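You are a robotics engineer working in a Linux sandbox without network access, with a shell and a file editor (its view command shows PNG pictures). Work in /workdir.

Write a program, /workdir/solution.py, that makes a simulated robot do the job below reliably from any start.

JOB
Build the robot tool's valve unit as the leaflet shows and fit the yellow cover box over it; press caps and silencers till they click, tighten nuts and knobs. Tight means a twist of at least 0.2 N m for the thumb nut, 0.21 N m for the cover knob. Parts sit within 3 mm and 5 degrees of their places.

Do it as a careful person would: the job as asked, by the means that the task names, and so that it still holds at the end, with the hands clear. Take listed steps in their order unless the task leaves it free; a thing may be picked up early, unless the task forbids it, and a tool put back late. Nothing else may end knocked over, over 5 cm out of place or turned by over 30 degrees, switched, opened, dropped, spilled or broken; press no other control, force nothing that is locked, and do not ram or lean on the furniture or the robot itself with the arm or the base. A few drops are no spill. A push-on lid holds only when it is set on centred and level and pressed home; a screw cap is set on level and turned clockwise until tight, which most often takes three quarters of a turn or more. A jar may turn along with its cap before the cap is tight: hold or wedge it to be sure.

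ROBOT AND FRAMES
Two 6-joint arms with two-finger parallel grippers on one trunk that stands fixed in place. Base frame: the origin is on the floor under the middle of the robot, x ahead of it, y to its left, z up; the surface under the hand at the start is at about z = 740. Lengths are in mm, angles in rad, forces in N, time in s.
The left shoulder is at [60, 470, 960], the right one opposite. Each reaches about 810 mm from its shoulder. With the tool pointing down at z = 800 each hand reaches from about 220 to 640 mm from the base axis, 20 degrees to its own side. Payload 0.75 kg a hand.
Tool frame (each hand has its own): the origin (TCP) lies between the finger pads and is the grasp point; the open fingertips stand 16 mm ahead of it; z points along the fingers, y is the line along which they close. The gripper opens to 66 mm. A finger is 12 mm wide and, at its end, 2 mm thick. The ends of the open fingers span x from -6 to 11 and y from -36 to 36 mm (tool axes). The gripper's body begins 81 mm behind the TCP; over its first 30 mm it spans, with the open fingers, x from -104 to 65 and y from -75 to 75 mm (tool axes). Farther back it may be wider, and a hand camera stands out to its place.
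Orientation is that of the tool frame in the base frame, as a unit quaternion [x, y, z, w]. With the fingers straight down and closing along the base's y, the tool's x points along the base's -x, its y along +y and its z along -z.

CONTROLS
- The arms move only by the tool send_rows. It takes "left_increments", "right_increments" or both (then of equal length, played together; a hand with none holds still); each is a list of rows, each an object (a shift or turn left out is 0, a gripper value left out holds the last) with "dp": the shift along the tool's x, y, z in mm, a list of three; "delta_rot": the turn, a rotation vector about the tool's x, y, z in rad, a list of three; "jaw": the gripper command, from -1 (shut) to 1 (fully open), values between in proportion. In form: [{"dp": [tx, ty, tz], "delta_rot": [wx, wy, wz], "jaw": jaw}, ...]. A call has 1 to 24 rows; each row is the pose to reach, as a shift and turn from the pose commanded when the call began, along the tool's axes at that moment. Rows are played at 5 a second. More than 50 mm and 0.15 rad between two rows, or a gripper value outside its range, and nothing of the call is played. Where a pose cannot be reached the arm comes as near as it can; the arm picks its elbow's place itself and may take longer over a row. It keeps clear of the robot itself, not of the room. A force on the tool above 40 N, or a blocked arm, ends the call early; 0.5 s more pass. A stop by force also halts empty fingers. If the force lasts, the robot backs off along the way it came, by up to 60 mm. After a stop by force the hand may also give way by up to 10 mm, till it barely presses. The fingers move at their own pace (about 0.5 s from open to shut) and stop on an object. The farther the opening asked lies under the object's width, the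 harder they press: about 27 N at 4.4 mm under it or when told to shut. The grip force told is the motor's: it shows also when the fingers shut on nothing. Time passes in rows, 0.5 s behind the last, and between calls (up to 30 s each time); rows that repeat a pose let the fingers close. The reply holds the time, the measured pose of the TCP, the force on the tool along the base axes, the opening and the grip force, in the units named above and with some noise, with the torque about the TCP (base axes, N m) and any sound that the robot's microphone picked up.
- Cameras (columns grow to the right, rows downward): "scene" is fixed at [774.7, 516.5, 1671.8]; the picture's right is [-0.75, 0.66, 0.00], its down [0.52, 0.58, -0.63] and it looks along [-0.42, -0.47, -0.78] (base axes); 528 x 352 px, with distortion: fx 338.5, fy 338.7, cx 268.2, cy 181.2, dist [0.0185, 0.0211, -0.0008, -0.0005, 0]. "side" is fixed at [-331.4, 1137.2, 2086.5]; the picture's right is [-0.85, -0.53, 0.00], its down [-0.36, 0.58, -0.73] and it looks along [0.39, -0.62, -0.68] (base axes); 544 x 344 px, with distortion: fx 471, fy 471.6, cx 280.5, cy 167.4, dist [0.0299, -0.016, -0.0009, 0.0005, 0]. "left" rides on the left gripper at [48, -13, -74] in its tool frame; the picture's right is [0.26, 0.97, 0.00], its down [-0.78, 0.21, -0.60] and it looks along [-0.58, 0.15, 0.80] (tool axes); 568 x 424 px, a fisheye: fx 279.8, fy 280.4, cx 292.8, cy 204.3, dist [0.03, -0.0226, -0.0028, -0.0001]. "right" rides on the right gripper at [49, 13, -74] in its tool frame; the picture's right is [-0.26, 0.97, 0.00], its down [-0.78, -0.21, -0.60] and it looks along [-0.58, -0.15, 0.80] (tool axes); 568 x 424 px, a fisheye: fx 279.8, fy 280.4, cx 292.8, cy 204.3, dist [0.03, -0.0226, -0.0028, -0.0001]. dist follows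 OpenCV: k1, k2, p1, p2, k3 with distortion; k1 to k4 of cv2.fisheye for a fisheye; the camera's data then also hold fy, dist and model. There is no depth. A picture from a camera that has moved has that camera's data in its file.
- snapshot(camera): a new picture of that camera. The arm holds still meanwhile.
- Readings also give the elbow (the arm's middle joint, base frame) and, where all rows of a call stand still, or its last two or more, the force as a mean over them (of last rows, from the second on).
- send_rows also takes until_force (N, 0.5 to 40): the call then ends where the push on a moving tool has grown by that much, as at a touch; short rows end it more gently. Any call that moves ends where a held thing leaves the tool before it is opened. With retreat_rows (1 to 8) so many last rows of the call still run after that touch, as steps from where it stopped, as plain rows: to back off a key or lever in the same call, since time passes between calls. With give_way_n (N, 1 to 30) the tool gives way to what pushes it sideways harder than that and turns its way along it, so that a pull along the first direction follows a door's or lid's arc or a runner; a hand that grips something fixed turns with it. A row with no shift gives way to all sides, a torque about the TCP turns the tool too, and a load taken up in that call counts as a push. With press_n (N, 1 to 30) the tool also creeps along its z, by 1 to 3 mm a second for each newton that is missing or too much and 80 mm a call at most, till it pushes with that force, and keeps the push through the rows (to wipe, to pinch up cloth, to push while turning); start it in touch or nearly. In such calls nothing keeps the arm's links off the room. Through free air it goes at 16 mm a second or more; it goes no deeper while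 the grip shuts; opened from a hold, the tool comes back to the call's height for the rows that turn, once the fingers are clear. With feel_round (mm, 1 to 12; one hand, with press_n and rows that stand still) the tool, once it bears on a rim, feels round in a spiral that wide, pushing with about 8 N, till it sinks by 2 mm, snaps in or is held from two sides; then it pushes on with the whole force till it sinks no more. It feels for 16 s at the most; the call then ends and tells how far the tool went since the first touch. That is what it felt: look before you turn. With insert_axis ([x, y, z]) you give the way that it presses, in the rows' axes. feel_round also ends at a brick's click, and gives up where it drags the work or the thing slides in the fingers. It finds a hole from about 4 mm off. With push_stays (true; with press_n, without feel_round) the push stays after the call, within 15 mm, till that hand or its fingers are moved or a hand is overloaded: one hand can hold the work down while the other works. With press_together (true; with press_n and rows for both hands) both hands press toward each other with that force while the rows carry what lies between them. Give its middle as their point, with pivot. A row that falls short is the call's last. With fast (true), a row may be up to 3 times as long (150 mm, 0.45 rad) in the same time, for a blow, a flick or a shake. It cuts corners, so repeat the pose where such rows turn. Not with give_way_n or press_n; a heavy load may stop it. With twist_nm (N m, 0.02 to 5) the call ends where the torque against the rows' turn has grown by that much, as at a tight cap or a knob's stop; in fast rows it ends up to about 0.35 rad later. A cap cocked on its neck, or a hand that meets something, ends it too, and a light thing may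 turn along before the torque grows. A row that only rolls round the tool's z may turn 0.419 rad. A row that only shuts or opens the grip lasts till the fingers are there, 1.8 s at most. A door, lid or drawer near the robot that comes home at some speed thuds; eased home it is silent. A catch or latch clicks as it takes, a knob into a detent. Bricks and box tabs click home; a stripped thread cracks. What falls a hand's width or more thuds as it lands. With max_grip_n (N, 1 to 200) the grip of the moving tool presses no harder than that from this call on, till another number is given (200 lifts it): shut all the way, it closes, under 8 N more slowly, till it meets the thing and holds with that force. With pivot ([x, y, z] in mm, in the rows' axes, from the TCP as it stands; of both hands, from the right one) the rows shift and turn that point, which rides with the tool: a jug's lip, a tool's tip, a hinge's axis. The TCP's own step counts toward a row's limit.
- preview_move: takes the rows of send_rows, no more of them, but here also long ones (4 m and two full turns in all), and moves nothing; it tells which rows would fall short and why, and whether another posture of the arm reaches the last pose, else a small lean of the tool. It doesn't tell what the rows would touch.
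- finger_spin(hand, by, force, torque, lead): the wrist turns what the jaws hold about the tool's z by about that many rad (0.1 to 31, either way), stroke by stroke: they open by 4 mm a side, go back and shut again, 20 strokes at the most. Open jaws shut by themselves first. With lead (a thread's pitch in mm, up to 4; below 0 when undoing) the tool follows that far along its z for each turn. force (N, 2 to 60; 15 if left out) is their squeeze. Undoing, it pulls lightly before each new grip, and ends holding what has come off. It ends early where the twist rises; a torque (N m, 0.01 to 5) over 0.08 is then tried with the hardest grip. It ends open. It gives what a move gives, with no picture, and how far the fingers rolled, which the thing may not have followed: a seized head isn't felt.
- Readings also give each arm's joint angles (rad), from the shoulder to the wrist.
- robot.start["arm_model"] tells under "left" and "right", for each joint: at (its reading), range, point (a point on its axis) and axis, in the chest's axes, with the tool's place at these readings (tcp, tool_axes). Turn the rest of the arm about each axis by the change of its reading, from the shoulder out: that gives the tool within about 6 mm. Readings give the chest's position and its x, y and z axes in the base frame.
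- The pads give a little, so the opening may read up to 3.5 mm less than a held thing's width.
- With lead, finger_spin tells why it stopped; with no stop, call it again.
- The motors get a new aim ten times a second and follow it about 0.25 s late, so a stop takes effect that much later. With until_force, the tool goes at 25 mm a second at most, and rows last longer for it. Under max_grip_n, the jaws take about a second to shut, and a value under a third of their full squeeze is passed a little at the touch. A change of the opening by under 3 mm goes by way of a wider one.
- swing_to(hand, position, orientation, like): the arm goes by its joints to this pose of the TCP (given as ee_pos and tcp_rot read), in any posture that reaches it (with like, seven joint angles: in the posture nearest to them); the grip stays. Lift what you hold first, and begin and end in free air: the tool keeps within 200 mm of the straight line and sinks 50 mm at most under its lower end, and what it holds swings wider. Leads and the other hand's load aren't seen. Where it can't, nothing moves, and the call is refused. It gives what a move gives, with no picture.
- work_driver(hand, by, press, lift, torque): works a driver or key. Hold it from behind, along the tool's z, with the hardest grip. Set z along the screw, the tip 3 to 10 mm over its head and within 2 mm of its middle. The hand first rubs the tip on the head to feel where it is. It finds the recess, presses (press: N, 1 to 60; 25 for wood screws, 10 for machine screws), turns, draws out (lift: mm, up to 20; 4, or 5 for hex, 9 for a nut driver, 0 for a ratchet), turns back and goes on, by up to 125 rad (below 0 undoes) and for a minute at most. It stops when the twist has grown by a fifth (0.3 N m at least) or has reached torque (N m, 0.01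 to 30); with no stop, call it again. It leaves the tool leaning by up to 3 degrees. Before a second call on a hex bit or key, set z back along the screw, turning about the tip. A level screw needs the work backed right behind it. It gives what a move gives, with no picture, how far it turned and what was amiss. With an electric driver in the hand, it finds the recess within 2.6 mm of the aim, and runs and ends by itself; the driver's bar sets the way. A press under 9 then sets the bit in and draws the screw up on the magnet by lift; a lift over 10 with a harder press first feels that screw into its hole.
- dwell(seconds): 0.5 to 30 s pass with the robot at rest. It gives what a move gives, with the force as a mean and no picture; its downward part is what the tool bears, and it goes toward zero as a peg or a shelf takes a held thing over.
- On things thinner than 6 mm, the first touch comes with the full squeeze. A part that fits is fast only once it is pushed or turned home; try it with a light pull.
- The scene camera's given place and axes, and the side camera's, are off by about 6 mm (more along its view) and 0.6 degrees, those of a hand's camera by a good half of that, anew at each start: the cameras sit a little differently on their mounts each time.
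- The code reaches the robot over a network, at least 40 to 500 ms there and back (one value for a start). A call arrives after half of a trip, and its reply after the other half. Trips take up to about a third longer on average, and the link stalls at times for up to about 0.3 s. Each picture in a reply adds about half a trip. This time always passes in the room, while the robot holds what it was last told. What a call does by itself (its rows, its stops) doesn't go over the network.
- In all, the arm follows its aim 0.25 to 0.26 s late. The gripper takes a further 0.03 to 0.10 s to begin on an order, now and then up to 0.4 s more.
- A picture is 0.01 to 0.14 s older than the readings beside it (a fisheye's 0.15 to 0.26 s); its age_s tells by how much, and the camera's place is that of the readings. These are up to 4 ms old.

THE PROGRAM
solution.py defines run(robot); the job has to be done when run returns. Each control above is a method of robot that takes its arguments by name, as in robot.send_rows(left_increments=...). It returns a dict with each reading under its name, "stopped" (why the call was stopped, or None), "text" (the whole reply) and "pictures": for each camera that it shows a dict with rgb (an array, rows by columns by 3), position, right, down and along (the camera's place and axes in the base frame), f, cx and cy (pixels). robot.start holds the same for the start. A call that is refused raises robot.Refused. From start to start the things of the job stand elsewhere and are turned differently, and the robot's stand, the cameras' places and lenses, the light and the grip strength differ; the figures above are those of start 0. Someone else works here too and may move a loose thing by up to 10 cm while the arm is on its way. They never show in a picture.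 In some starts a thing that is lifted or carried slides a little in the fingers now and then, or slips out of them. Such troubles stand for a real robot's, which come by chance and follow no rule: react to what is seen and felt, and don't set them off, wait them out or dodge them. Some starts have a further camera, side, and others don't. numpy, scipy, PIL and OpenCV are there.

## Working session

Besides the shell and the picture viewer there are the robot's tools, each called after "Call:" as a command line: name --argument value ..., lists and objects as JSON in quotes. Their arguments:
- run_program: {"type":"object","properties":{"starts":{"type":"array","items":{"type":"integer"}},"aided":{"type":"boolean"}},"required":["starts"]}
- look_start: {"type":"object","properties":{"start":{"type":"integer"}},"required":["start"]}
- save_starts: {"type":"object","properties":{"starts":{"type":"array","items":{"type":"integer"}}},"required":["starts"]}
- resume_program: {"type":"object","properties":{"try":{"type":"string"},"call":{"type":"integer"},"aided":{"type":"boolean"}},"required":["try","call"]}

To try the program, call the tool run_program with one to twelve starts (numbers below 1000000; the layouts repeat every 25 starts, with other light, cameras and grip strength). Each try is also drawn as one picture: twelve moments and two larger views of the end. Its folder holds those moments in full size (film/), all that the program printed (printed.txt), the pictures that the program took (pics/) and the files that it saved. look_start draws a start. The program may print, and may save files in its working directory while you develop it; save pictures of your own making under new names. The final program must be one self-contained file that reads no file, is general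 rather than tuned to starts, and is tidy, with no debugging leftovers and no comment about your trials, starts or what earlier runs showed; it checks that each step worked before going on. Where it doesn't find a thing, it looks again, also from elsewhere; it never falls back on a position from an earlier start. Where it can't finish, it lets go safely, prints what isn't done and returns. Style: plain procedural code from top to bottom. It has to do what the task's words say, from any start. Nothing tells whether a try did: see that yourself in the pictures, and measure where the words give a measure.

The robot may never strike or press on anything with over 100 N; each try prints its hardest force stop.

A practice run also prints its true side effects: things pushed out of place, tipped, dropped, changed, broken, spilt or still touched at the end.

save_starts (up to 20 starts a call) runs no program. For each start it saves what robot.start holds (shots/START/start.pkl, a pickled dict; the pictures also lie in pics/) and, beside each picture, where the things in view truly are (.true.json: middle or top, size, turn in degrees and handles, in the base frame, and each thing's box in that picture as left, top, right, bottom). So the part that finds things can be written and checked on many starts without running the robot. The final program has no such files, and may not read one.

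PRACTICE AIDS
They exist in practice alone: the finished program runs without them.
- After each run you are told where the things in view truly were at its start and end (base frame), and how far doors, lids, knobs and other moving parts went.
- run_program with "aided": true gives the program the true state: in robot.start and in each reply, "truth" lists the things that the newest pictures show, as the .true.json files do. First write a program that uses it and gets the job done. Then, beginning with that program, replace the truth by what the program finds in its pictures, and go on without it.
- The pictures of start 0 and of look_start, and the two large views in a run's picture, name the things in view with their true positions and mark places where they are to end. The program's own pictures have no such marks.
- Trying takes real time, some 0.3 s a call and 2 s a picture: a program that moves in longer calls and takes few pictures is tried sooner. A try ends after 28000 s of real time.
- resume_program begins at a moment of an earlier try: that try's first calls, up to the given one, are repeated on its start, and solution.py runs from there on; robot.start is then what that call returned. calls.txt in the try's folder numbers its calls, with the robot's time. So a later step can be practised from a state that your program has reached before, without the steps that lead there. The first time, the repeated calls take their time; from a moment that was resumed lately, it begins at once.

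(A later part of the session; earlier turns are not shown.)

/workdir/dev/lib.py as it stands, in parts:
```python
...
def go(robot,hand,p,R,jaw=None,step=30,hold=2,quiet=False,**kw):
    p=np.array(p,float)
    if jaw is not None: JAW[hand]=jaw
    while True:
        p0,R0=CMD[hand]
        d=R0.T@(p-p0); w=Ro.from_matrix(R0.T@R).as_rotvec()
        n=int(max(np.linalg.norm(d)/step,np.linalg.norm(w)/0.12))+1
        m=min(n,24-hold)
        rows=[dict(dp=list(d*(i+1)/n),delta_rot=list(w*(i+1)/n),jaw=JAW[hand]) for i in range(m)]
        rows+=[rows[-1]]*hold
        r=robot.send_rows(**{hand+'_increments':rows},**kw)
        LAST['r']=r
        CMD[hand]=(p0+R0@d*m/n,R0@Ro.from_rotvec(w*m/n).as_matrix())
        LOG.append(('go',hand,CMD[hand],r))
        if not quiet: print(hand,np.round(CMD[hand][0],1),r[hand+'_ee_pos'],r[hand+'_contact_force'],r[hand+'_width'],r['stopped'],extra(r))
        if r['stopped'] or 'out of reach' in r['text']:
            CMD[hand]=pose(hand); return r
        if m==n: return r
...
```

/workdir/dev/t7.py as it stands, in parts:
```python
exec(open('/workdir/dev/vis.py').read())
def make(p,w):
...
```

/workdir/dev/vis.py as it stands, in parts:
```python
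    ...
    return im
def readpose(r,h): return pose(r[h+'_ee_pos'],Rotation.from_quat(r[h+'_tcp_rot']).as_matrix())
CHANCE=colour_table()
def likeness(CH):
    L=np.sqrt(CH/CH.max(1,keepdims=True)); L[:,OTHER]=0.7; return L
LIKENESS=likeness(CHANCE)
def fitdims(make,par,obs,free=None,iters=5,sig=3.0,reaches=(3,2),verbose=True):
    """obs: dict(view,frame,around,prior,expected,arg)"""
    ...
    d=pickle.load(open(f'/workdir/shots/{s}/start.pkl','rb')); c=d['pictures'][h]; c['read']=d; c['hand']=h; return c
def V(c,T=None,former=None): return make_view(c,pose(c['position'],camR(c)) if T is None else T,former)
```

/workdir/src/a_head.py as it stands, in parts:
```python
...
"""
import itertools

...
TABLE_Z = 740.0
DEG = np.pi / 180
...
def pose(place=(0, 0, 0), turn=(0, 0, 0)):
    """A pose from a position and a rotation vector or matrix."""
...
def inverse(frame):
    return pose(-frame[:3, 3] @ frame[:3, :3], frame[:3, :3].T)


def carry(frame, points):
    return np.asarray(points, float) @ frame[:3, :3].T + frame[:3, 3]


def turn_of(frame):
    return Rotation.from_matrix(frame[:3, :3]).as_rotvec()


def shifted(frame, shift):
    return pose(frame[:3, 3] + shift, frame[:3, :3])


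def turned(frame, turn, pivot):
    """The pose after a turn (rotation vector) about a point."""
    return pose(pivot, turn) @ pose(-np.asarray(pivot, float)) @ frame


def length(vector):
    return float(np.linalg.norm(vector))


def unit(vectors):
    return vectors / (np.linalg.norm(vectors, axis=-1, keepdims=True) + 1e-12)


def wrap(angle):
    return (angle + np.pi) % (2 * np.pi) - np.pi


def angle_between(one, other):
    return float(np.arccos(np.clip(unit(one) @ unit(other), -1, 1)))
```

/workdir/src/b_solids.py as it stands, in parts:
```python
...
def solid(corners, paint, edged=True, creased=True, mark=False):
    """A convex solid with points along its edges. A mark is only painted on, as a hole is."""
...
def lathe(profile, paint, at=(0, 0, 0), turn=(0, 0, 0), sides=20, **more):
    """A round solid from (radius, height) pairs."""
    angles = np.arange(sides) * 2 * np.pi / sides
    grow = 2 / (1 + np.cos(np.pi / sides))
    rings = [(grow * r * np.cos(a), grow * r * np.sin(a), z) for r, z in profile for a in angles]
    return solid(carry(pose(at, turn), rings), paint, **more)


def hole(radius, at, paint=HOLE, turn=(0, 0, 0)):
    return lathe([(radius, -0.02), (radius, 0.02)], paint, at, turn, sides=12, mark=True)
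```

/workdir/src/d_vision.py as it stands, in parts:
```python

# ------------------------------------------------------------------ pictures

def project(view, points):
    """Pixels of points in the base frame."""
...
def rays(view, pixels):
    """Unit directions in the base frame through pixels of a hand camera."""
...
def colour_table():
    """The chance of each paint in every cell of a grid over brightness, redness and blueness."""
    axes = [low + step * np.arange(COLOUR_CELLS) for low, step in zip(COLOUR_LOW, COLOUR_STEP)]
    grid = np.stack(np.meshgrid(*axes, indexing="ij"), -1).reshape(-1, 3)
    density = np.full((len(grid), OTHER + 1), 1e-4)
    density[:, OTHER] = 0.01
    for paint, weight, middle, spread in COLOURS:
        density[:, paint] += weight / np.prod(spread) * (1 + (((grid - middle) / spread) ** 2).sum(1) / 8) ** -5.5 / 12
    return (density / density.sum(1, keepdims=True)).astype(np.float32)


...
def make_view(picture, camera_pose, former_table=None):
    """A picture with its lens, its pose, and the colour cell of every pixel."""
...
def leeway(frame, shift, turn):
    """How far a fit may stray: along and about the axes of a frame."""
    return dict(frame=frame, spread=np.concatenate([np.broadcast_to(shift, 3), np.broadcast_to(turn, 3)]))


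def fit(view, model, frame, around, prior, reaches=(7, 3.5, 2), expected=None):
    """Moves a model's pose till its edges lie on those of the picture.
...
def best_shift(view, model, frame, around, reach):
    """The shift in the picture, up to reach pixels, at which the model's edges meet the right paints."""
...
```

```bash
cd /workdir; cat > src/b_things.py <<'E'

@functools.lru_cache(maxsize=16)
def fingers(width):
    """The two fingers in the tool frame, at an opening."""
    model = []
    for side in (1, -1):
        corners = [(-1.8, 0.3, 16), (8.2, 0.3, 16), (-1.8, 2.1, 16), (8.2, 2.1, 16),
                   (19.9, 4.4, -42), (19.9, 27, -42), (-27.4, 7.3, -57), (-27.4, 24, -57)]
        near, far = side * (width / 2 + 4), side * (width / 2 + 26)
        model += [solid([(x, side * (y + width / 2), z) for x, y, z in corners], BLACK, creased=False),
                  lathe([(12, near), (12, far)], BLACK, (20, 0, -53), -X * np.pi / 2, sides=10, edged=False),
                  box((-29, 26), (near, far), (-85, -55), BLACK, edged=False)]
    return model


def fixture_model():
    """The base with the manifold, from the middle of its foot; the hoses are on the -x side."""
    model = [box((-102, 101.6), (-134.2, 134.2), (0, 9.4), NAVY),
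             box((-54, 83.6), (-108.9, 108.9), (9.4, 26.1), METAL),
             box((-35.3, 65.9), (-86.6, 86.6), (26.1, DECK), BLUE)]
    for side in (1, -1):
        model += [hole(3.35, (x, side * y, DECK)) for x in (-16.6, 15.4) for y in (16, 48)]
        model += [hole(3.95, (50.1, side * 32, DECK)),
                  lathe([(2.8, DECK), (2.8, 89.8)], METAL, (-16.5, side * 75.8, 0), sides=10),
                  lathe([(3.8, 26.1), (3.8, 125.2)], METAL, (42.3, side * 94.8, 0), sides=10)]
        model += [lathe([(5.1, 9.4), (5.1, 11.4)], WHITE, (x, side * 126, 0), sides=10) for x in (-92, 92.3)]
    for y in (-24, 0, 24):
        model += [lathe([(3.7, -89), (3.7, -50)], RED, (0, y, 36.7), Y * np.pi / 2, sides=8),
                  lathe([(5, -50), (5, -35.3)], BRASS, (0, y, 36.7), Y * np.pi / 2, sides=6, edged=False)]
    return model


DECK = 45.6
FIXTURE = fixture_model()
E
cat > src/e_arm.py <<'E'

# ------------------------------------------------------------------ the arms' geometry and its calibration

HANDS = ("left", "right")
SHOULDER = dict(left=np.array([60.0, 470, 960]), right=np.array([60.0, -470, 960]))
UPPER_ARM, FOREARM, HAND_LENGTH = np.array([60.0, 0, 300]), 300.0, 199.7
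JOINT_LOW = np.array([-2.6, -1.2, 0.36, -1.5, 0.12, -2.95])
JOINT_HIGH = np.array([2.6, 1.2217, 3.0, 1.5, 2.17, 2.95])
CALIBRATION_SPREAD = np.array([2.5 * DEG] * 6 + [2.2] * 3 + [0.35 * DEG] * 3)


def about(axis, angles):
    """Rotation matrices about the x (0), y (1) or z (2) axis."""
    one, two = (axis + 1) % 3, (axis + 2) % 3
    turns = np.zeros(np.shape(angles) + (3, 3))
    turns[..., axis, axis] = 1
    turns[..., one, one] = turns[..., two, two] = np.cos(angles)
    turns[..., two, one] = np.sin(angles)
    turns[..., one, two] = -turns[..., two, one]
    return turns


def tool_at(hand, joints):
    upper = about(2, joints[..., 0]) @ about(1, joints[..., 1])
    fore = upper @ about(1, joints[..., 2])
    frames = np.zeros(joints.shape[:-1] + (4, 4))
    frames[..., :3, :3] = fore @ about(2, joints[..., 3]) @ about(1, joints[..., 4]) @ about(2, joints[..., 5])
    frames[..., :3, 3] = SHOULDER[hand] + upper @ UPPER_ARM + FOREARM * fore[..., 2] + HAND_LENGTH * frames[..., :3, 2]
    frames[..., 3, 3] = 1
    return frames


def joints_at(hand, frames):
    """The joint angles for tool poses; too far away, the elbow comes out straight."""
    wrist = frames[..., :3, 3] - HAND_LENGTH * frames[..., :3, 2] - SHOULDER[hand]
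    upper, crook = length(UPPER_ARM), np.arctan2(UPPER_ARM[0], UPPER_ARM[2])
    bend = np.arccos(np.clip(((wrist ** 2).sum(-1) - upper ** 2 - FOREARM ** 2) / (2 * upper * FOREARM), -1, 1))
    swing = np.arctan2(wrist[..., 1], wrist[..., 0])
    lean = (np.arctan2(np.hypot(wrist[..., 0], wrist[..., 1]), wrist[..., 2])
            - np.arctan2(FOREARM * np.sin(bend), upper + FOREARM * np.cos(bend)))
    rest = np.swapaxes(about(2, swing) @ about(1, lean + bend), -1, -2) @ frames[..., :3, :3]
    return np.stack([swing, lean - crook, bend + crook, np.arctan2(rest[..., 1, 2], rest[..., 0, 2]),
                     np.arccos(np.clip(rest[..., 2, 2], -1, 1)), np.arctan2(rest[..., 2, 1], -rest[..., 2, 0])], -1)


def slack(arm, frames):
    """By how many rad true tool poses keep off the nearest joint limit; below zero they are out of reach."""
    joints = joints_at(arm["hand"], frames) - arm["errors"][:6]
    return np.minimum(joints - JOINT_LOW, JOINT_HIGH - joints).min(-1)


def tool_of(arm):
    """Where the tool truly is."""
    return tool_at(arm["hand"], arm["joints"] + arm["errors"][:6])


def mount_of(arm, errors):
    return arm["mount"] @ pose(errors[6:9], errors[9:])


def camera_at(arm, joints):
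    return tool_at(arm["hand"], joints + arm["errors"][:6]) @ mount_of(arm, arm["errors"])


def gaps(frames):
    """Shifts and small turns by which poses differ from no move."""
    skew = frames[..., :3, :3] - np.swapaxes(frames[..., :3, :3], -1, -2)
    return np.concatenate([frames[..., :3, 3], skew[..., [2, 0, 1], [1, 2, 0]] / 2], -1)


def sighting(found, view, centre, floor):
    """What a fit says of the camera's pose, with its weight; centre is where the fit's leeway was set."""
    blur = np.diag(np.repeat(floor, 3) ** 2)
    return dict(joints=view["joints"], seen=inverse(view["pose"]) @ found["pose"] @ centre, centre=centre,
                weight=np.linalg.cholesky(np.linalg.inv(found["doubt"] + blur)))


def calibrate(job):
    """Finds the joints' offsets, the cameras' mounts and the fixture's place from all sightings."""
    def misfit(arm, errors, place):
        mount = mount_of(arm, errors)
        parts = [errors / CALIBRATION_SPREAD]
        parts += [gaps(inverse(sight["centre"]) @ mount @ sight["seen"]) @ sight["weight"] for sight in arm["finger_sights"]]
        if arm["sights"]:
            joints, seen, centre, weight = (np.array([sight[key] for sight in arm["sights"]])
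                                            for key in ("joints", "seen", "centre", "weight"))
            fixture = pose((place[0], place[1], TABLE_Z), Z * place[2]) @ centre[0]
            off = gaps(inverse(fixture) @ tool_at(arm["hand"], joints + errors[:6]) @ mount @ seen)
            parts.append(np.einsum("ni,nij->nj", off, weight).ravel())
        return np.concatenate(parts)

    def misfits(values):
        return np.concatenate([misfit(job["left"], values[:12], values[24:]), misfit(job["right"], values[12:24], values[24:]),
                               (values[24:] - job["fixture_guess"]) / (30, 30, 2 * DEG)])

    first = np.concatenate([job["left"]["errors"], job["right"]["errors"], job["fixture"][:2, 3], turn_of(job["fixture"])[2:]])
    scale = np.concatenate([CALIBRATION_SPREAD, CALIBRATION_SPREAD, (3, 3, DEG)])
    values = least_squares(misfits, first, x_scale=scale, loss="soft_l1", f_scale=2.5, max_nfev=8, ftol=1e-3).x
    job["left"]["errors"], job["right"]["errors"] = values[:12], values[12:24]
    job["fixture"] = pose((values[24], values[25], TABLE_Z), Z * values[26])
    job["misfit"] = misfits(values)  # DEV


# ------------------------------------------------------------------ moving

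OPEN = 66.0
DOWN = np.diag([-1.0, 1, -1])


def tool_pose(place, yaw=0.0, tilt=0.0, lean=0.0):
    """Fingers down, turned about the vertical, then tilted towards the way the camera faces and leant aside."""
    return pose(place, about(2, yaw) @ about(1, -tilt) @ about(0, lean) @ DOWN)


def read_pose(reply, hand):
    return pose(reply[hand + "_ee_pos"], Rotation.from_quat(reply[hand + "_tcp_rot"]).as_matrix())


def camera_pose(picture):
    axes = np.array([picture["right"], picture["down"], picture["along"]]).T
    return pose(picture["position"], Rotation.from_matrix(axes).as_matrix())


def new_arm(start, hand):
    read = read_pose(start, hand)
    return dict(hand=hand, joints=joints_at(hand, read), wound=np.zeros(6), errors=np.zeros(12), opening=OPEN,
                width=OPEN, mount=inverse(read) @ camera_pose(start["pictures"][hand]), sights=[], finger_sights=[],
                held=None, table=None)


def joint_play(joints):
    """How far the command has to lead each joint before its friction yields."""
    load = 0.55 * np.sin(joints[1] + 0.2) + 0.45 * np.sin(joints[1] + joints[2])
    return np.array([2.6, 3.5 + 11.5 * max(load, 0.2), 8.0, 3.3, 3.6, 3.2]) / 1000


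def note(job, reply):
    for hand in HANDS:
        job[hand].update(joints=joints_at(hand, read_pose(reply, hand)), width=reply[hand + "_width"])
    return reply


def play(job, arm, path, opening=None, **options):
    """Sends the tool along true poses, leading each joint by its play so that it keeps to them."""
    hand, reply = arm["hand"], None
    arm["opening"] = arm["opening"] if opening is None else opening
    for first in range(0, len(path), 24):
        back = inverse(tool_at(hand, arm["joints"] + arm["wound"]))
        rows, former, wound = [], arm["joints"], arm["wound"]
        for joints in joints_at(hand, np.array(path[first:first + 24])) - arm["errors"][:6]:
            wound = np.clip(wound + 15 * (joints - former), -joint_play(joints), joint_play(joints))
            step, former = back @ tool_at(hand, joints + wound), joints
            rows.append(dict(dp=step[:3, 3].tolist(), delta_rot=turn_of(step).tolist(), jaw=2 * arm["opening"] / OPEN - 1))
        reply = note(job, job["robot"].send_rows(**{hand + "_increments": rows}, **options))
        arm["wound"] = np.clip(former + wound - arm["joints"], -joint_play(former), joint_play(former))
        trace_call(job, arm, path[min(first + 23, len(path) - 1)], reply, options)  # DEV
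        if reply["stopped"]:
            break
    return reply


def heading(arm, frame):
    """A tool pose as its lean from the vertical and its roll against the way from the shoulder."""
    lean = unit(np.cross(-Z, frame[:3, 2])) * angle_between(-Z, frame[:3, 2])
    level = pose(turn=-lean) @ frame
    out = frame[:3, 3] - HAND_LENGTH * frame[:3, 2] - SHOULDER[arm["hand"]]
    return np.append(lean, wrap(np.arctan2(-level[1, 0], -level[0, 0]) - np.arctan2(out[1], out[0])))


def between(arm, start, goal, pace=32.0):
    """Poses on the straight way to a goal, never rolling the wrist through its stop."""
    first, last = heading(arm, start), heading(arm, goal)
    for count in itertools.count(int(max(length(goal[:3, 3] - start[:3, 3]) / pace, length(last - first) / 0.16)) + 1):
        path = [start]
        for share in np.arange(1, count + 1) / count:
            place, way = start[:3, 3] + share * (goal[:3, 3] - start[:3, 3]), first + share * (last - first)
            leant = pose(turn=way[:3])
            out = place + HAND_LENGTH * leant[:3, 2] - SHOULDER[arm["hand"]]
            path.append(shifted(leant @ tool_pose((0, 0, 0), way[3] + np.arctan2(out[1], out[0])), place))
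        turns = np.array(path)[:, :3, :3]
        if (turns[1:] * turns[:-1]).sum((1, 2)).min() > 1 + 2 * np.cos(0.105):
            return path[1:]


def within_reach(arm, frame, margin=0.04):
    """The pose drawn in or pushed out as far as it takes to be reached."""
    out = unit((frame[:3, 3] - SHOULDER[arm["hand"]]) * (1, 1, 0))
    shifts = sorted(range(-200, 120, 8), key=abs)
    frames = np.array([shifted(frame, out * shift) for shift in shifts])
    return frames[np.argmax(np.minimum(slack(arm, frames), margin))]


def settle(job, arm, goal, tolerance=0.8, tries=5):
    """Corrects the tool till it reads within a tolerance of the goal; returns what is left."""
    for _ in range(tries):
        if off_by(tool_of(arm), goal) < tolerance:
            break
        play(job, arm, between(arm, tool_of(arm), goal, 15))
    return off_by(tool_of(arm), goal)


def off_by(frame, goal):
    """The gap between two poses in mm, with height and turn counting less."""
    gap = frame[:3, 3] - goal[:3, 3]
    return length(np.concatenate([gap * (1, 1, 0.5), 35 * turn_of(inverse(goal) @ frame)]))


def look(job, arm):
    """A new picture of a hand's camera, placed by the calibration."""
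    picture = job["robot"].snapshot(camera=arm["hand"])["pictures"][arm["hand"]]
    joints = joints_at(arm["hand"], camera_pose(picture) @ inverse(arm["mount"]))
    view = make_view(picture, camera_at(arm, joints), arm["table"])
    view.update(joints=joints, hand=arm["hand"], width=arm["width"])
    arm["table"] = view["table"]
    trace_picture(job, arm, picture, view)  # DEV
    return view


def own_fingers(job, view):
    arm = job[view["hand"]]
    return fingers(round(view["width"])), view["pose"] @ inverse(mount_of(arm, arm["errors"]))
E
sed -i 's/^import itertools/import functools\nimport itertools/' src/a_head.py
cat > src/z_dev.py <<'E'
import os,pickle,time,sys
LOG=[]; _log=None
def say(*a):
    global _log
    if _log is None: _log=open('trace.txt','w'); np.set_printoptions(precision=2,suppress=True,linewidth=200)
    print(*a,file=_log,flush=True)
def extra(r):
    keys=('time_s','left_','right_','chest','left joints','right joints')
    return ' | '.join(l for l in r['text'].split('\n') if l.strip() and not l.startswith(keys))
def trace_call(job,arm,goal,reply,options):
    job['calls']=job.get('calls',0)+1; h=arm['hand']; T=tool_of(arm)
    say('  #%d t=%.0f %s'%(job['calls'],reply['time_s'],h[0]),T[:3,3].round(1),'off',(T[:3,3]-goal[:3,3]).round(1),'%.1f deg'%(length(turn_of(inverse(goal)@T))/DEG),'F',np.round(reply[h+'_contact_force']),'w',reply[h+'_width'],'g',reply[h+'_finger_force'],options or '',reply['stopped'] or '',extra(reply))
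def trace_picture(job,arm,picture,view):
    job['calls']=job.get('calls',0)+1; n=job['npic']=job.get('npic',-1)+1; view['n']=n
    os.makedirs('v',exist_ok=True)
    keep={k:v for k,v in job.items() if k not in('robot','views','heights')}
    pickle.dump(dict(picture=picture,joints=view['joints'],hand=arm['hand'],width=arm['width'],pose=view['pose'],job=strip(keep)),open('v/%03d.pkl'%n,'wb'))
    say('  #%d picture %d %s'%(job['calls'],n,arm['hand']))
def strip(x):
    if isinstance(x,dict): return {k:strip(v) for k,v in x.items() if k not in('model','edges','view')}
    if isinstance(x,list): return [strip(v) for v in x]
    return x
E
cat > dev/vis_head.py <<'E'
import sys,glob; sys.path.insert(0,'/workdir/dev')
for f in sorted(glob.glob('/workdir/src/[a-z]_*.py')): exec(compile(open(f).read(),f,'exec'))
E
python - <<'E'
s=open('/workdir/dev/vis.py').read().split('\n')
s[0:2]=["exec(open('/workdir/dev/vis_head.py').read())"]
s='\n'.join(s)
s=s.replace("CHANCE=colour_table()\ndef likeness(CH):\n    L=np.sqrt(CH/CH.max(1,keepdims=True)); L[:,OTHER]=0.7; return L\nLIKENESS=likeness(CHANCE)\n","")
open('/workdir/dev/vis.py','w').write(s)
s=open('/workdir/src/d_vision.py').read()
s=s.replace('''    return (density / density.sum(1, keepdims=True)).astype(np.float32)
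''','''    return density / density.sum(1, keepdims=True)


CHANCE = colour_table()
LIKENESS = np.sqrt(CHANCE / CHANCE.max(1, keepdims=True))
LIKENESS[:, OTHER] = 0.7
''').replace("OTHER + 1), 1e-4)","OTHER + 1), 1e-4, np.float32)")
open('/workdir/src/d_vision.py','w').write(s)
E
cat > src/g_survey.py <<'E'

# ------------------------------------------------------------------ finding the fixture

FIXTURE_CENTRE = pose((0, 0, 45))


def guess_fixture(picture):
    """The fixture's rough place from the blue patch in a fixed camera's picture, or None."""
    view = dict(pose=camera_pose(picture), model=picture["model"], dist=picture["dist"],
                focal=np.array([picture["f"], picture["fy"]]), centre=np.array([picture["cx"], picture["cy"]]))
    grid = np.moveaxis(np.mgrid[200:700:4, -450:450:4, 760:761], 0, -1)[:, :, 0].astype(float)
    colours = cv2.remap(picture["rgb"], project(view, grid).astype(np.float32), None, cv2.INTER_LINEAR).astype(float)
    blue = (colours[..., 2] > 1.5 * colours[..., 0]) & (colours[..., 2] > 50)
    cover = cv2.blur(blue.astype(np.float32), (51, 67), borderType=cv2.BORDER_CONSTANT)
    return grid[cover > 0.97 * cover.max()].mean(0) if cover.max() > 0.15 else None


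def fit_roughly(view, model, frame, around, centre, prior, reach):
    """Like fit, for a model that may lie many pixels off."""
    shift, _ = best_shift(view, model, frame, around, reach)
    pixel = project(view, carry(frame, centre))
    aimed = turned(frame, np.cross(rays(view, pixel), rays(view, pixel + shift)), view["pose"][:3, 3])
    return fit(view, model, aimed, around, prior, (12, 7, 3.5, 2), frame)


def sight_fingers(job, view):
    """Learns how the camera sits on the hand from the fingers' outlines."""
    arm = job[view["hand"]]
    model, tool = own_fingers(job, view)
    centre = pose(carry(inverse(tool), view["pose"][:3, 3]))
    prior = leeway(tool @ centre, 4.0, 0.5 * DEG)
    best = dict(share=0.0)
    for start in itertools.product((0, -3, 3), (0,), (0, -3, 3)):
        found = fit_roughly(view, model, tool @ pose(start), [], (0, 0, -15), prior, 24)
        best = max(best, found, key=lambda each: each["share"])
        if best["share"] > 0.75:
            break
    say("fingers", best["share"], best["count"], gaps(inverse(tool @ centre) @ best["pose"] @ centre))  # DEV
    if best["share"] > 0.6:
        arm["finger_sights"].append(sighting(best, view, centre, (0.5, 0.15 * DEG)))


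def sight_fixture(job, view):
    """Adds the fixture, as this picture shows it, to the calibration; returns whether it was found."""
    arm = job[view["hand"]]
    found = fit_roughly(view, FIXTURE, job["fixture"], [own_fingers(job, view)], (0, 0, 30),
                        leeway(job["fixture"] @ FIXTURE_CENTRE, 25, 4 * DEG), 21 if arm["sights"] else 54)
    say("fixture", found["share"], found["count"], gaps(inverse(job["fixture"] @ FIXTURE_CENTRE) @ found["pose"] @ FIXTURE_CENTRE) / [1, 1, 1, DEG, DEG, DEG])  # DEV
    if found["share"] < 0.55 or found["count"] < 200:
        return False
    arm["sights"].append(sighting(found, view, FIXTURE_CENTRE, (0.25, 0.05 * DEG)))
    calibrate(job)
    return True


def aimed_at(arm, target, distance, yaw, tilt, slant=0.3):
    """The tool pose that shows a point at a distance, slant rad from the tool's z, in the clear above the fingers."""
    turn = tool_pose((0, 0, 0), yaw, tilt)
    eye = arm["mount"][:3, 3]
    way = Z * np.cos(slant) - unit(eye * (1, 1, 0)) * np.sin(slant)
    return shifted(turn, target - carry(turn, eye + distance * way))


def bearing(arm, point):
    """The direction from the shoulder to a point."""
    out = point - SHOULDER[arm["hand"]]
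    return np.arctan2(out[1], out[0])
E
cat > solution.py <<'E'
exec(open('/workdir/dev/vis_head.py').read())
def hop(job,arm,goal,level=985):
    T=tool_of(arm); goal=within_reach(arm,goal); path=[]; a=T; b=goal
    if length(T[:2,3]-goal[:2,3])>1 and min(T[2,3],goal[2,3])<level-30:
        if T[2,3]<level-30: a=within_reach(arm,shifted(T,Z*(level-30-T[2,3]))); path+=between(arm,T,a)+[a]
        if goal[2,3]<level-30: b=within_reach(arm,shifted(goal,Z*(level-30-goal[2,3])))
    path+=between(arm,a,b)
    if b is not goal: path+=[b]+between(arm,b,goal)
    play(job,arm,path+[goal])
def run(robot):
    s=int(os.getcwd().split('start')[-1]); rng=np.random.default_rng(s)
    job=dict(robot=robot,**{h:new_arm(robot.start,h) for h in HANDS})
    g=guess_fixture(robot.start['pictures']['scene']); job['fixture_guess']=np.array([g[0],g[1],0]); job['fixture']=pose((g[0],g[1],TABLE_Z))
    truth=robot.start['truth']; pickle.dump(truth,open('truth.pkl','wb'))
    park={h:tool_pose((290,sg*500,1010)) for h,sg in zip(HANDS,(1,-1))}
    hop(job,job['right'],park['right'])
    for h,sg in zip(HANDS,(1,-1)):
        arm=job[h]
        for k,(yaw,tilt,dist,sl) in enumerate(((20,0,330,.3),(90,-8,270,.25),(130,22,300,.2),(20,32,300,.2),(-60,15,280,.3),(0,-12,380,.3))):
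            C=carry(job['fixture'],(0,0,40))
            hop(job,arm,aimed_at(arm,C,dist,bearing(arm,C)+sg*yaw*DEG,tilt*DEG,sl)); v=look(job,arm)
            if k<2: sight_fingers(job,v)
            sight_fixture(job,v)
        say(arm['errors']/np.r_[[DEG]*6,1,1,1,[DEG]*3],job['fixture'][:3,3],job['misfit'].std())
        pts=[(540,150),(540,430),(390,500),(390,260),(235,130),(235,400)] if h=='left' else [(540,-130),(520,-380),(235,-380),(235,-130)]
        for x,y in pts:
            hop(job,arm,tool_pose((x,y,1010),0,5*DEG if x>500 else 0)); v=look(job,arm)
        sight_fingers(job,v); calibrate(job)
        mine=[t for t in truth if (t['centre'][1]>0)==(h=='left') and length((np.array(t['centre'])-SHOULDER[h])[:2])<620]
        seen=set()
        for i in rng.permutation(len(mine)):
            t=mine[i]
            if t['name'] in seen or len(seen)>=3 or 'cover' in t['name'] and 'knob' not in t['name']: continue
            seen.add(t['name']); C=np.array(t['centre'])
            for tilt,dist,sl in((0,185,.35),(38,235,.3)):
                for n in range(40):
                    G=aimed_at(arm,C,dist,bearing(arm,C)+rng.uniform(-1.6,1.6),tilt*DEG,sl)
                    body=carry(G,[(x,y,z) for x in(-104,0,65) for y in(-75,0,75) for z in(-74,-150)])
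                    F=job['fixture'][:3,3]; allp=np.vstack([body,G[:3,3]])
                    near=lambda c,r,z:((np.linalg.norm(allp[:,:2]-c[:2],axis=1)<r)&(allp[:,2]<z)).any()
                    cov=np.array([u['centre'] for u in truth if u['name']=='yellow cover'][0])
                    if slack(arm,G)>.05 and allp[:,2].min()>835 and body[:,0].max()<F[0]+215 and not near(F,170,900) and not near(cov,190,950):
                        hop(job,arm,G); look(job,arm); break
        hop(job,arm,park[h])
    if s%4==0:
        hop(job,job['right'],tool_pose((330,-120,1000),0))
        for yaw in(0,90,160):
            hop(job,job['right'],tool_pose((330,-120,1000),yaw*DEG))
            hop(job,job['left'],aimed_at(job['left'],np.array([330,-120,1090]),330,-90*DEG,65*DEG,.4)); look(job,job['left'])
    calibrate(job); pickle.dump(strip({k:v for k,v in job.items() if k!='robot'}),open('job.pkl','wb'))
E
python - <<'E'
exec(open('/workdir/dev/vis.py').read())
st=pickle.load(open('/workdir/shots/3/start.pkl','rb'))
for s in (3,7,13,17): print(guess_fixture(pickle.load(open(f'/workdir/shots/{s}/start.pkl','rb'))['pictures']['scene']))
arm=new_arm(st,'left'); print(tool_of(arm),st['left_ee_pos'],arm['joints'],arm['mount'])
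G=tool_pose((500,100,900),-2,.4); p=between(arm,tool_of(arm),G); print(len(p),p[-1]-G,slack(arm,np.array(p)))
print(aimed_at(arm,np.array([330,-120,1090]),330,-90*DEG,65*DEG,.4),slack(arm,aimed_at(arm,np.array([330,-120,1090]),330,-90*DEG,65*DEG,.4)))
E
```

```text
[426.44  26.05 760.  ]
[ 384.42 -166.    760.  ]
[466.  84. 760.]
[437.38 -28.15 760.  ]
[[  -1.      0.     -0.01  331.7 ]
 [   0.      1.      0.01  254.9 ]
 [   0.01    0.01   -1.   1113.4 ]
 [   0.      0.      0.      1.  ]] [331.7, 254.9, 1113.4] [-0.67 -0.02  1.42  0.    1.76 -0.67] [[  0.26  -0.78  -0.58  49.39]
 [  0.97   0.21   0.15 -13.15]
 [ -0.    -0.6    0.8  -74.64]
 [  0.     0.     0.     1.  ]]
20 [[-0.  0. -0.  0.]
 [-0.  0. -0.  0.]
 [-0. -0.  0.  0.]
 [ 0.  0.  0.  0.]] [0.45 0.48 0.51 0.55 0.58 0.6  0.63 0.65 0.68 0.7  0.72 0.73 0.75 0.72 0.67 0.62 0.57 0.51 0.46 0.4 ]
[[  -0.      1.      0.    310.09]
 [   0.42    0.     -0.91  119.43]
 [  -0.91    0.     -0.42 1119.13]
 [   0.      0.      0.      1.  ]] 0.3185759280863232
```

```bash
cd /workdir; sed -i 's/colours\[..., 2\] > 1.5 \* colours\[..., 0\]) & (colours\[..., 2\] > 50)/colours[..., 2] > 1.25 * colours[..., 0]) \& (colours[..., 2] > 1.1 * colours[..., 1]) \& (colours[..., 2] > 40)/' src/g_survey.py; python - <<'E'
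exec(open('/workdir/dev/vis.py').read())
for s in (3,7,13,17): print(guess_fixture(pickle.load(open(f'/workdir/shots/{s}/start.pkl','rb'))['pictures']['scene']))
E
```

```text
[426.33  28.06 760.  ]
[ 384.81 -166.    760.  ]
[466.    83.94 760.  ]
[436.4  -30.04 760.  ]
```

Call:
run_program --starts '[0,4,9,10,12,15,18,23]' --aided true

```text
start 0: the program ran to its end; ended at 147 s after 75 calls; force stops 0; side effects: none; picture: runs/008_start0/film.png
truly, at the start (base frame, mm): air valve middle [545.0, -11.0, 774.0], turned -130.0 degrees; solenoid coil middle [209.0, 3.0, 752.0], turned 105.0 degrees; air valve middle [367.0, 374.0, 774.0], turned -144.0 degrees; solenoid coil middle [223.0, 234.0, 752.0], turned -164.0 degrees; air valve middle [613.0, 276.0, 774.0], turned 99.0 degrees; solenoid coil middle [342.0, 482.0, 752.0], turned -179.0 degrees; blanking block middle [569.0, 144.0, 758.0], turned 178.0 degrees; clamp bar middle [283.0, 192.0, 756.0], turned -97.0 degrees; yellow cover middle [327.0, -505.0, 815.0], turned -174.0 degrees; coil cap middle [366.0, 122.0, 746.0], turned 164.0 degrees; coil cap middle [220.0, -119.0, 746.0], turned -138.0 degrees; coil cap middle [217.0, -56.0, 746.0], turned -119.0 degrees; thumb nut middle [264.0, 43.0, 747.0], turned 176.0 degrees; exhaust silencer middle [312.0, 346.0, 759.0], turned 125.0 degrees; cover knob middle [510.0, -334.0, 749.0], turned 81.0 degrees; thumb nut middle [426.0, -303.0, 747.0], turned -157.0 degrees
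truly, at the end (base frame, mm): air valve middle [545.0, -11.0, 774.0], turned -130.0 degrees; solenoid coil middle [209.0, 3.0, 752.0], turned 105.0 degrees; air valve middle [367.0, 374.0, 774.0], turned -144.0 degrees; solenoid coil middle [223.0, 234.0, 752.0], turned -164.0 degrees; air valve middle [613.0, 276.0, 774.0], turned 99.0 degrees; solenoid coil middle [342.0, 482.0, 752.0], turned -179.0 degrees; blanking block middle [569.0, 144.0, 758.0], turned 178.0 degrees; clamp bar middle [283.0, 192.0, 756.0], turned -97.0 degrees; yellow cover middle [327.0, -505.0, 815.0], turned -174.0 degrees; coil cap middle [366.0, 122.0, 746.0], turned 164.0 degrees; coil cap middle [220.0, -119.0, 746.0], turned -138.0 degrees; coil cap middle [217.0, -56.0, 746.0], turned -119.0 degrees; thumb nut middle [264.0, 43.0, 747.0], turned 176.0 degrees; exhaust silencer middle [312.0, 346.0, 759.0], turned 125.0 degrees; cover knob middle [510.0, -334.0, 749.0], turned 81.0 degrees; thumb nut middle [426.0, -303.0, 747.0], turned -157.0 degrees

start 4: the program ran to its end; ended at 151 s after 77 calls; force stops 0; side effects: none; picture: runs/008_start4/film.png
truly, at the start (base frame, mm): air valve middle [311.0, 398.0, 774.0], turned 161.0 degrees; solenoid coil middle [277.0, 258.0, 752.0], turned 85.0 degrees; air valve middle [725.0, 194.0, 774.0], turned -22.0 degrees; solenoid coil middle [406.0, 504.0, 752.0], turned -8.0 degrees; air valve middle [584.0, 44.0, 751.0], turned 17.0 degrees; solenoid coil middle [600.0, 135.0, 752.0], turned -60.0 degrees; blanking block middle [329.0, 218.0, 758.0], turned -153.0 degrees; clamp bar middle [398.0, 293.0, 756.0], turned -88.0 degrees; yellow cover middle [403.0, -350.0, 815.0], turned 4.0 degrees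; coil cap middle [447.0, 170.0, 746.0], turned 157.0 degrees; coil cap middle [291.0, 56.0, 746.0], turned 118.0 degrees; coil cap middle [290.0, -28.0, 746.0], turned -130.0 degrees; thumb nut middle [239.0, -6.0, 747.0], turned 90.0 degrees; exhaust silencer middle [607.0, 254.0, 759.0], turned 179.0 degrees; cover knob middle [447.0, -210.0, 749.0], turned -15.0 degrees; thumb nut middle [614.0, -75.0, 747.0], turned 97.0 degrees
truly, at the end (base frame, mm): air valve middle [311.0, 398.0, 774.0], turned 161.0 degrees; solenoid coil middle [277.0, 258.0, 752.0], turned 85.0 degrees; air valve middle [725.0, 194.0, 774.0], turned -22.0 degrees; solenoid coil middle [406.0, 504.0, 752.0], turned -8.0 degrees; air valve middle [584.0, 44.0, 751.0], turned 17.0 degrees; solenoid coil middle [600.0, 135.0, 752.0], turned -60.0 degrees; blanking block middle [329.0, 218.0, 758.0], turned -153.0 degrees; clamp bar middle [398.0, 293.0, 756.0], turned -88.0 degrees; yellow cover middle [403.0, -350.0, 815.0], turned 4.0 degrees; coil cap middle [447.0, 170.0, 746.0], turned 157.0 degrees; coil cap middle [291.0, 56.0, 746.0], turned 118.0 degrees; coil cap middle [290.0, -28.0, 746.0], turned -130.0 degrees; thumb nut middle [239.0, -6.0, 747.0], turned 90.0 degrees; exhaust silencer middle [607.0, 254.0, 759.0], turned 179.0 degrees; cover knob middle [447.0, -210.0, 749.0], turned -15.0 degrees; thumb nut middle [614.0, -75.0, 747.0], turned 97.0 degrees

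start 9: the program ran to its end; ended at 127 s after 61 calls; force stops 0; side effects: none; picture: runs/008_start9/film.png
truly, at the start (base frame, mm): air valve middle [253.0, 340.0, 774.0], turned 114.0 degrees; solenoid coil middle [416.0, 134.0, 752.0], turned 13.0 degrees; air valve middle [441.0, 197.0, 774.0], turned 15.0 degrees; solenoid coil middle [436.0, 414.0, 752.0], turned -164.0 degrees; air valve middle [429.0, 100.0, 751.0], turned -62.0 degrees; solenoid coil middle [603.0, 36.0, 752.0], turned 86.0 degrees; blanking block middle [378.0, 212.0, 758.0], turned 47.0 degrees; clamp bar middle [285.0, 90.0, 756.0], turned -103.0 degrees; yellow cover middle [420.0, -468.0, 815.0], turned 34.0 degrees; coil cap middle [331.0, 350.0, 746.0], turned -135.0 degrees; coil cap middle [625.0, 103.0, 746.0], turned 112.0 degrees; coil cap middle [585.0, -32.0, 746.0], turned -14.0 degrees; thumb nut middle [297.0, -102.0, 747.0], turned -30.0 degrees; exhaust silencer middle [618.0, 261.0, 759.0], turned 159.0 degrees; cover knob middle [630.0, -88.0, 749.0], turned 64.0 degrees; thumb nut middle [330.0, -307.0, 747.0], turned 127.0 degrees
truly, at the end (base frame, mm): air valve middle [253.0, 340.0, 774.0], turned 114.0 degrees; solenoid coil middle [416.0, 134.0, 752.0], turned 13.0 degrees; air valve middle [441.0, 197.0, 774.0], turned 15.0 degrees; solenoid coil middle [436.0, 414.0, 752.0], turned -164.0 degrees; air valve middle [429.0, 100.0, 751.0], turned -62.0 degrees; solenoid coil middle [603.0, 36.0, 752.0], turned 86.0 degrees; blanking block middle [378.0, 212.0, 758.0], turned 47.0 degrees; clamp bar middle [285.0, 90.0, 756.0], turned -103.0 degrees; yellow cover middle [420.0, -468.0, 815.0], turned 34.0 degrees; coil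 cap middle [331.0, 350.0, 746.0], turned -135.0 degrees; coil cap middle [625.0, 103.0, 746.0], turned 112.0 degrees; coil cap middle [585.0, -32.0, 746.0], turned -14.0 degrees; thumb nut middle [297.0, -102.0, 747.0], turned -30.0 degrees; exhaust silencer middle [618.0, 261.0, 759.0], turned 159.0 degrees; cover knob middle [630.0, -88.0, 749.0], turned 64.0 degrees; thumb nut middle [330.0, -307.0, 747.0], turned 127.0 degrees

start 10: the program ran to its end; ended at 126 s after 66 calls; force stops 0; side effects: none; picture: runs/008_start10/film.png
truly, at the start (base frame, mm): air valve middle [600.0, 73.0, 774.0], turned -128.0 degrees; solenoid coil middle [379.0, 305.0, 752.0], turned -82.0 degrees; air valve middle [494.0, 538.0, 774.0], turned -76.0 degrees; solenoid coil middle [677.0, 230.0, 752.0], turned -117.0 degrees; air valve middle [343.0, 440.0, 774.0], turned 178.0 degrees; solenoid coil middle [615.0, 187.0, 752.0], turned 47.0 degrees; blanking block middle [396.0, 204.0, 758.0], turned 28.0 degrees; clamp bar middle [259.0, 249.0, 756.0], turned -99.0 degrees; yellow cover middle [419.0, -333.0, 815.0], turned 3.0 degrees; coil cap middle [334.0, 333.0, 746.0], turned 34.0 degrees; coil cap middle [309.0, 150.0, 746.0], turned 76.0 degrees; coil cap middle [230.0, 86.0, 746.0], turned -37.0 degrees; thumb nut middle [580.0, -204.0, 747.0], turned -170.0 degrees; exhaust silencer middle [565.0, 101.0, 749.0], turned 108.0 degrees; cover knob middle [315.0, -176.0, 749.0], turned -130.0 degrees; thumb nut middle [282.0, -51.0, 747.0], turned -63.0 degrees
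truly, at the end (base frame, mm): air valve middle [600.0, 73.0, 774.0], turned -128.0 degrees; solenoid coil middle [379.0, 305.0, 752.0], turned -82.0 degrees; air valve middle [494.0, 538.0, 774.0], turned -76.0 degrees; solenoid coil middle [677.0, 230.0, 752.0], turned -117.0 degrees; air valve middle [343.0, 440.0, 774.0], turned 178.0 degrees; solenoid coil middle [615.0, 187.0, 752.0], turned 47.0 degrees; blanking block middle [396.0, 204.0, 758.0], turned 28.0 degrees; clamp bar middle [259.0, 249.0, 756.0], turned -99.0 degrees; yellow cover middle [419.0, -333.0, 815.0], turned 3.0 degrees; coil cap middle [334.0, 333.0, 746.0], turned 34.0 degrees; coil cap middle [309.0, 150.0, 746.0], turned 76.0 degrees; coil cap middle [230.0, 86.0, 746.0], turned -37.0 degrees; thumb nut middle [580.0, -204.0, 747.0], turned -170.0 degrees; exhaust silencer middle [565.0, 101.0, 749.0], turned 108.0 degrees; cover knob middle [315.0, -176.0, 749.0], turned -130.0 degrees; thumb nut middle [282.0, -51.0, 747.0], turned -63.0 degrees

start 12: the program ran to its end; ended at 142 s after 72 calls; force stops 0; side effects: none; picture: runs/008_start12/film.png
truly, at the start (base frame, mm): air valve middle [352.0, 563.0, 774.0], turned 82.0 degrees; solenoid coil middle [717.0, 498.0, 752.0], turned -147.0 degrees; air valve middle [621.0, 426.0, 774.0], turned -166.0 degrees; solenoid coil middle [370.0, 458.0, 752.0], turned 142.0 degrees; air valve middle [605.0, 234.0, 774.0], turned 77.0 degrees; solenoid coil middle [297.0, 305.0, 752.0], turned 89.0 degrees; blanking block middle [625.0, 29.0, 758.0], turned 151.0 degrees; clamp bar middle [237.0, 371.0, 756.0], turned -89.0 degrees; yellow cover middle [412.0, -227.0, 815.0], turned 104.0 degrees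; coil cap middle [414.0, 301.0, 746.0], turned -45.0 degrees; coil cap middle [274.0, 80.0, 746.0], turned 141.0 degrees; coil cap middle [428.0, 498.0, 746.0], turned -58.0 degrees; thumb nut middle [279.0, -12.0, 747.0], turned 112.0 degrees; exhaust silencer middle [438.0, 351.0, 749.0], turned -81.0 degrees; cover knob middle [549.0, -202.0, 749.0], turned 26.0 degrees; thumb nut middle [273.0, 129.0, 747.0], turned -113.0 degrees
truly, at the end (base frame, mm): air valve middle [352.0, 563.0, 774.0], turned 82.0 degrees; solenoid coil middle [717.0, 498.0, 752.0], turned -147.0 degrees; air valve middle [621.0, 426.0, 774.0], turned -166.0 degrees; solenoid coil middle [370.0, 458.0, 752.0], turned 142.0 degrees; air valve middle [605.0, 234.0, 774.0], turned 77.0 degrees; solenoid coil middle [297.0, 305.0, 752.0], turned 89.0 degrees; blanking block middle [625.0, 29.0, 758.0], turned 151.0 degrees; clamp bar middle [237.0, 371.0, 756.0], turned -89.0 degrees; yellow cover middle [412.0, -227.0, 815.0], turned 104.0 degrees; coil cap middle [414.0, 301.0, 746.0], turned -45.0 degrees; coil cap middle [274.0, 80.0, 746.0], turned 141.0 degrees; coil cap middle [428.0, 498.0, 746.0], turned -58.0 degrees; thumb nut middle [279.0, -12.0, 747.0], turned 112.0 degrees; exhaust silencer middle [438.0, 351.0, 749.0], turned -81.0 degrees; cover knob middle [549.0, -202.0, 749.0], turned 26.0 degrees; thumb nut middle [273.0, 129.0, 747.0], turned -113.0 degrees

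start 15: the program ran to its end; ended at 142 s after 67 calls; force stops 0; side effects: none; picture: runs/008_start15/film.png
truly, at the start (base frame, mm): air valve middle [682.0, 407.0, 774.0], turned 75.0 degrees; solenoid coil middle [541.0, 459.0, 752.0], turned -65.0 degrees; air valve middle [407.0, 236.0, 774.0], turned -101.0 degrees; solenoid coil middle [235.0, -49.0, 752.0], turned -160.0 degrees; air valve middle [436.0, 148.0, 774.0], turned -20.0 degrees; solenoid coil middle [731.0, 197.0, 752.0], turned 130.0 degrees; blanking block middle [345.0, 367.0, 758.0], turned -110.0 degrees; clamp bar middle [250.0, 213.0, 756.0], turned -84.0 degrees; yellow cover middle [481.0, -463.0, 815.0], turned -110.0 degrees; coil cap middle [298.0, -81.0, 746.0], turned -59.0 degrees; coil cap middle [572.0, 75.0, 746.0], turned 155.0 degrees; coil cap middle [584.0, -77.0, 746.0], turned -8.0 degrees; thumb nut middle [620.0, -176.0, 747.0], turned 156.0 degrees; exhaust silencer middle [316.0, 80.0, 759.0], turned -132.0 degrees; cover knob middle [466.0, -238.0, 749.0], turned 95.0 degrees; thumb nut middle [381.0, -281.0, 747.0], turned 87.0 degrees
truly, at the end (base frame, mm): air valve middle [682.0, 407.0, 774.0], turned 75.0 degrees; solenoid coil middle [541.0, 459.0, 752.0], turned -65.0 degrees; air valve middle [407.0, 236.0, 774.0], turned -101.0 degrees; solenoid coil middle [235.0, -49.0, 752.0], turned -160.0 degrees; air valve middle [436.0, 148.0, 774.0], turned -20.0 degrees; solenoid coil middle [731.0, 197.0, 752.0], turned 130.0 degrees; blanking block middle [345.0, 367.0, 758.0], turned -110.0 degrees; clamp bar middle [250.0, 213.0, 756.0], turned -84.0 degrees; yellow cover middle [481.0, -463.0, 815.0], turned -110.0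 degrees; coil cap middle [298.0, -81.0, 746.0], turned -59.0 degrees; coil cap middle [572.0, 75.0, 746.0], turned 155.0 degrees; coil cap middle [584.0, -77.0, 746.0], turned -8.0 degrees; thumb nut middle [620.0, -176.0, 747.0], turned 156.0 degrees; exhaust silencer middle [316.0, 80.0, 759.0], turned -132.0 degrees; cover knob middle [466.0, -238.0, 749.0], turned 95.0 degrees; thumb nut middle [381.0, -281.0, 747.0], turned 87.0 degrees

start 18: the program ran to its end; ended at 156 s after 65 calls; force stops 0; side effects: none; picture: runs/008_start18/film.png
truly, at the start (base frame, mm): air valve middle [498.0, 580.0, 751.0], turned 113.0 degrees; solenoid coil middle [417.0, 511.0, 752.0], turned -24.0 degrees; air valve middle [417.0, 302.0, 774.0], turned 97.0 degrees; solenoid coil middle [428.0, 362.0, 752.0], turned 106.0 degrees; air valve middle [648.0, 274.0, 774.0], turned 161.0 degrees; solenoid coil middle [403.0, 426.0, 752.0], turned -13.0 degrees; blanking block middle [686.0, 415.0, 758.0], turned -157.0 degrees; clamp bar middle [329.0, 351.0, 756.0], turned -92.0 degrees; yellow cover middle [437.0, -313.0, 815.0], turned -134.0 degrees; coil cap middle [640.0, 331.0, 746.0], turned 81.0 degrees; coil cap middle [234.0, 277.0, 746.0], turned -161.0 degrees; coil cap middle [619.0, 140.0, 746.0], turned 72.0 degrees; thumb nut middle [271.0, 216.0, 747.0], turned 68.0 degrees; exhaust silencer middle [562.0, 49.0, 759.0], turned -171.0 degrees; cover knob middle [366.0, -121.0, 749.0], turned -24.0 degrees; thumb nut middle [236.0, 155.0, 747.0], turned -91.0 degrees
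truly, at the end (base frame, mm): air valve middle [498.0, 580.0, 751.0], turned 113.0 degrees; solenoid coil middle [417.0, 511.0, 752.0], turned -24.0 degrees; air valve middle [417.0, 302.0, 774.0], turned 97.0 degrees; solenoid coil middle [428.0, 362.0, 752.0], turned 106.0 degrees; air valve middle [648.0, 274.0, 774.0], turned 161.0 degrees; solenoid coil middle [403.0, 426.0, 752.0], turned -13.0 degrees; blanking block middle [686.0, 415.0, 758.0], turned -157.0 degrees; clamp bar middle [329.0, 351.0, 756.0], turned -92.0 degrees; yellow cover middle [437.0, -313.0, 815.0], turned -134.0 degrees; coil cap middle [640.0, 331.0, 746.0], turned 81.0 degrees; coil cap middle [234.0, 277.0, 746.0], turned -161.0 degrees; coil cap middle [619.0, 140.0, 746.0], turned 72.0 degrees; thumb nut middle [271.0, 216.0, 747.0], turned 68.0 degrees; exhaust silencer middle [562.0, 49.0, 759.0], turned -171.0 degrees; cover knob middle [366.0, -121.0, 749.0], turned -24.0 degrees; thumb nut middle [236.0, 155.0, 747.0], turned -91.0 degrees

start 23: the program ran to its end; ended at 138 s after 67 calls; force stops 0; side effects: none; picture: runs/008_start23/film.png
truly, at the start (base frame, mm): air valve middle [606.0, 361.0, 751.0], turned -130.0 degrees; solenoid coil middle [631.0, 104.0, 752.0], turned 92.0 degrees; air valve middle [620.0, 198.0, 774.0], turned -44.0 degrees; solenoid coil middle [321.0, 273.0, 752.0], turned -95.0 degrees; air valve middle [386.0, 337.0, 774.0], turned -18.0 degrees; solenoid coil middle [352.0, 160.0, 752.0], turned -154.0 degrees; blanking block middle [414.0, 80.0, 758.0], turned 99.0 degrees; clamp bar middle [262.0, 182.0, 756.0], turned -86.0 degrees; yellow cover middle [582.0, -493.0, 815.0], turned -54.0 degrees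; coil cap middle [355.0, 64.0, 746.0], turned -143.0 degrees; coil cap middle [233.0, 37.0, 746.0], turned -37.0 degrees; coil cap middle [290.0, -166.0, 746.0], turned 142.0 degrees; thumb nut middle [245.0, -132.0, 747.0], turned 174.0 degrees; exhaust silencer middle [286.0, 5.0, 759.0], turned 119.0 degrees; cover knob middle [502.0, -305.0, 749.0], turned 102.0 degrees; thumb nut middle [348.0, -396.0, 747.0], turned 90.0 degrees
truly, at the end (base frame, mm): air valve middle [606.0, 361.0, 751.0], turned -130.0 degrees; solenoid coil middle [631.0, 104.0, 752.0], turned 92.0 degrees; air valve middle [620.0, 198.0, 774.0], turned -44.0 degrees; solenoid coil middle [321.0, 273.0, 752.0], turned -95.0 degrees; air valve middle [386.0, 337.0, 774.0], turned -18.0 degrees; solenoid coil middle [352.0, 160.0, 752.0], turned -154.0 degrees; blanking block middle [414.0, 80.0, 758.0], turned 99.0 degrees; clamp bar middle [262.0, 182.0, 756.0], turned -86.0 degrees; yellow cover middle [582.0, -493.0, 815.0], turned -54.0 degrees; coil cap middle [355.0, 64.0, 746.0], turned -143.0 degrees; coil cap middle [233.0, 37.0, 746.0], turned -37.0 degrees; coil cap middle [290.0, -166.0, 746.0], turned 142.0 degrees; thumb nut middle [245.0, -132.0, 747.0], turned 174.0 degrees; exhaust silencer middle [286.0, 5.0, 759.0], turned 119.0 degrees; cover knob middle [502.0, -305.0, 749.0], turned 102.0 degrees; thumb nut middle [348.0, -396.0, 747.0], turned 90.0 degrees
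```

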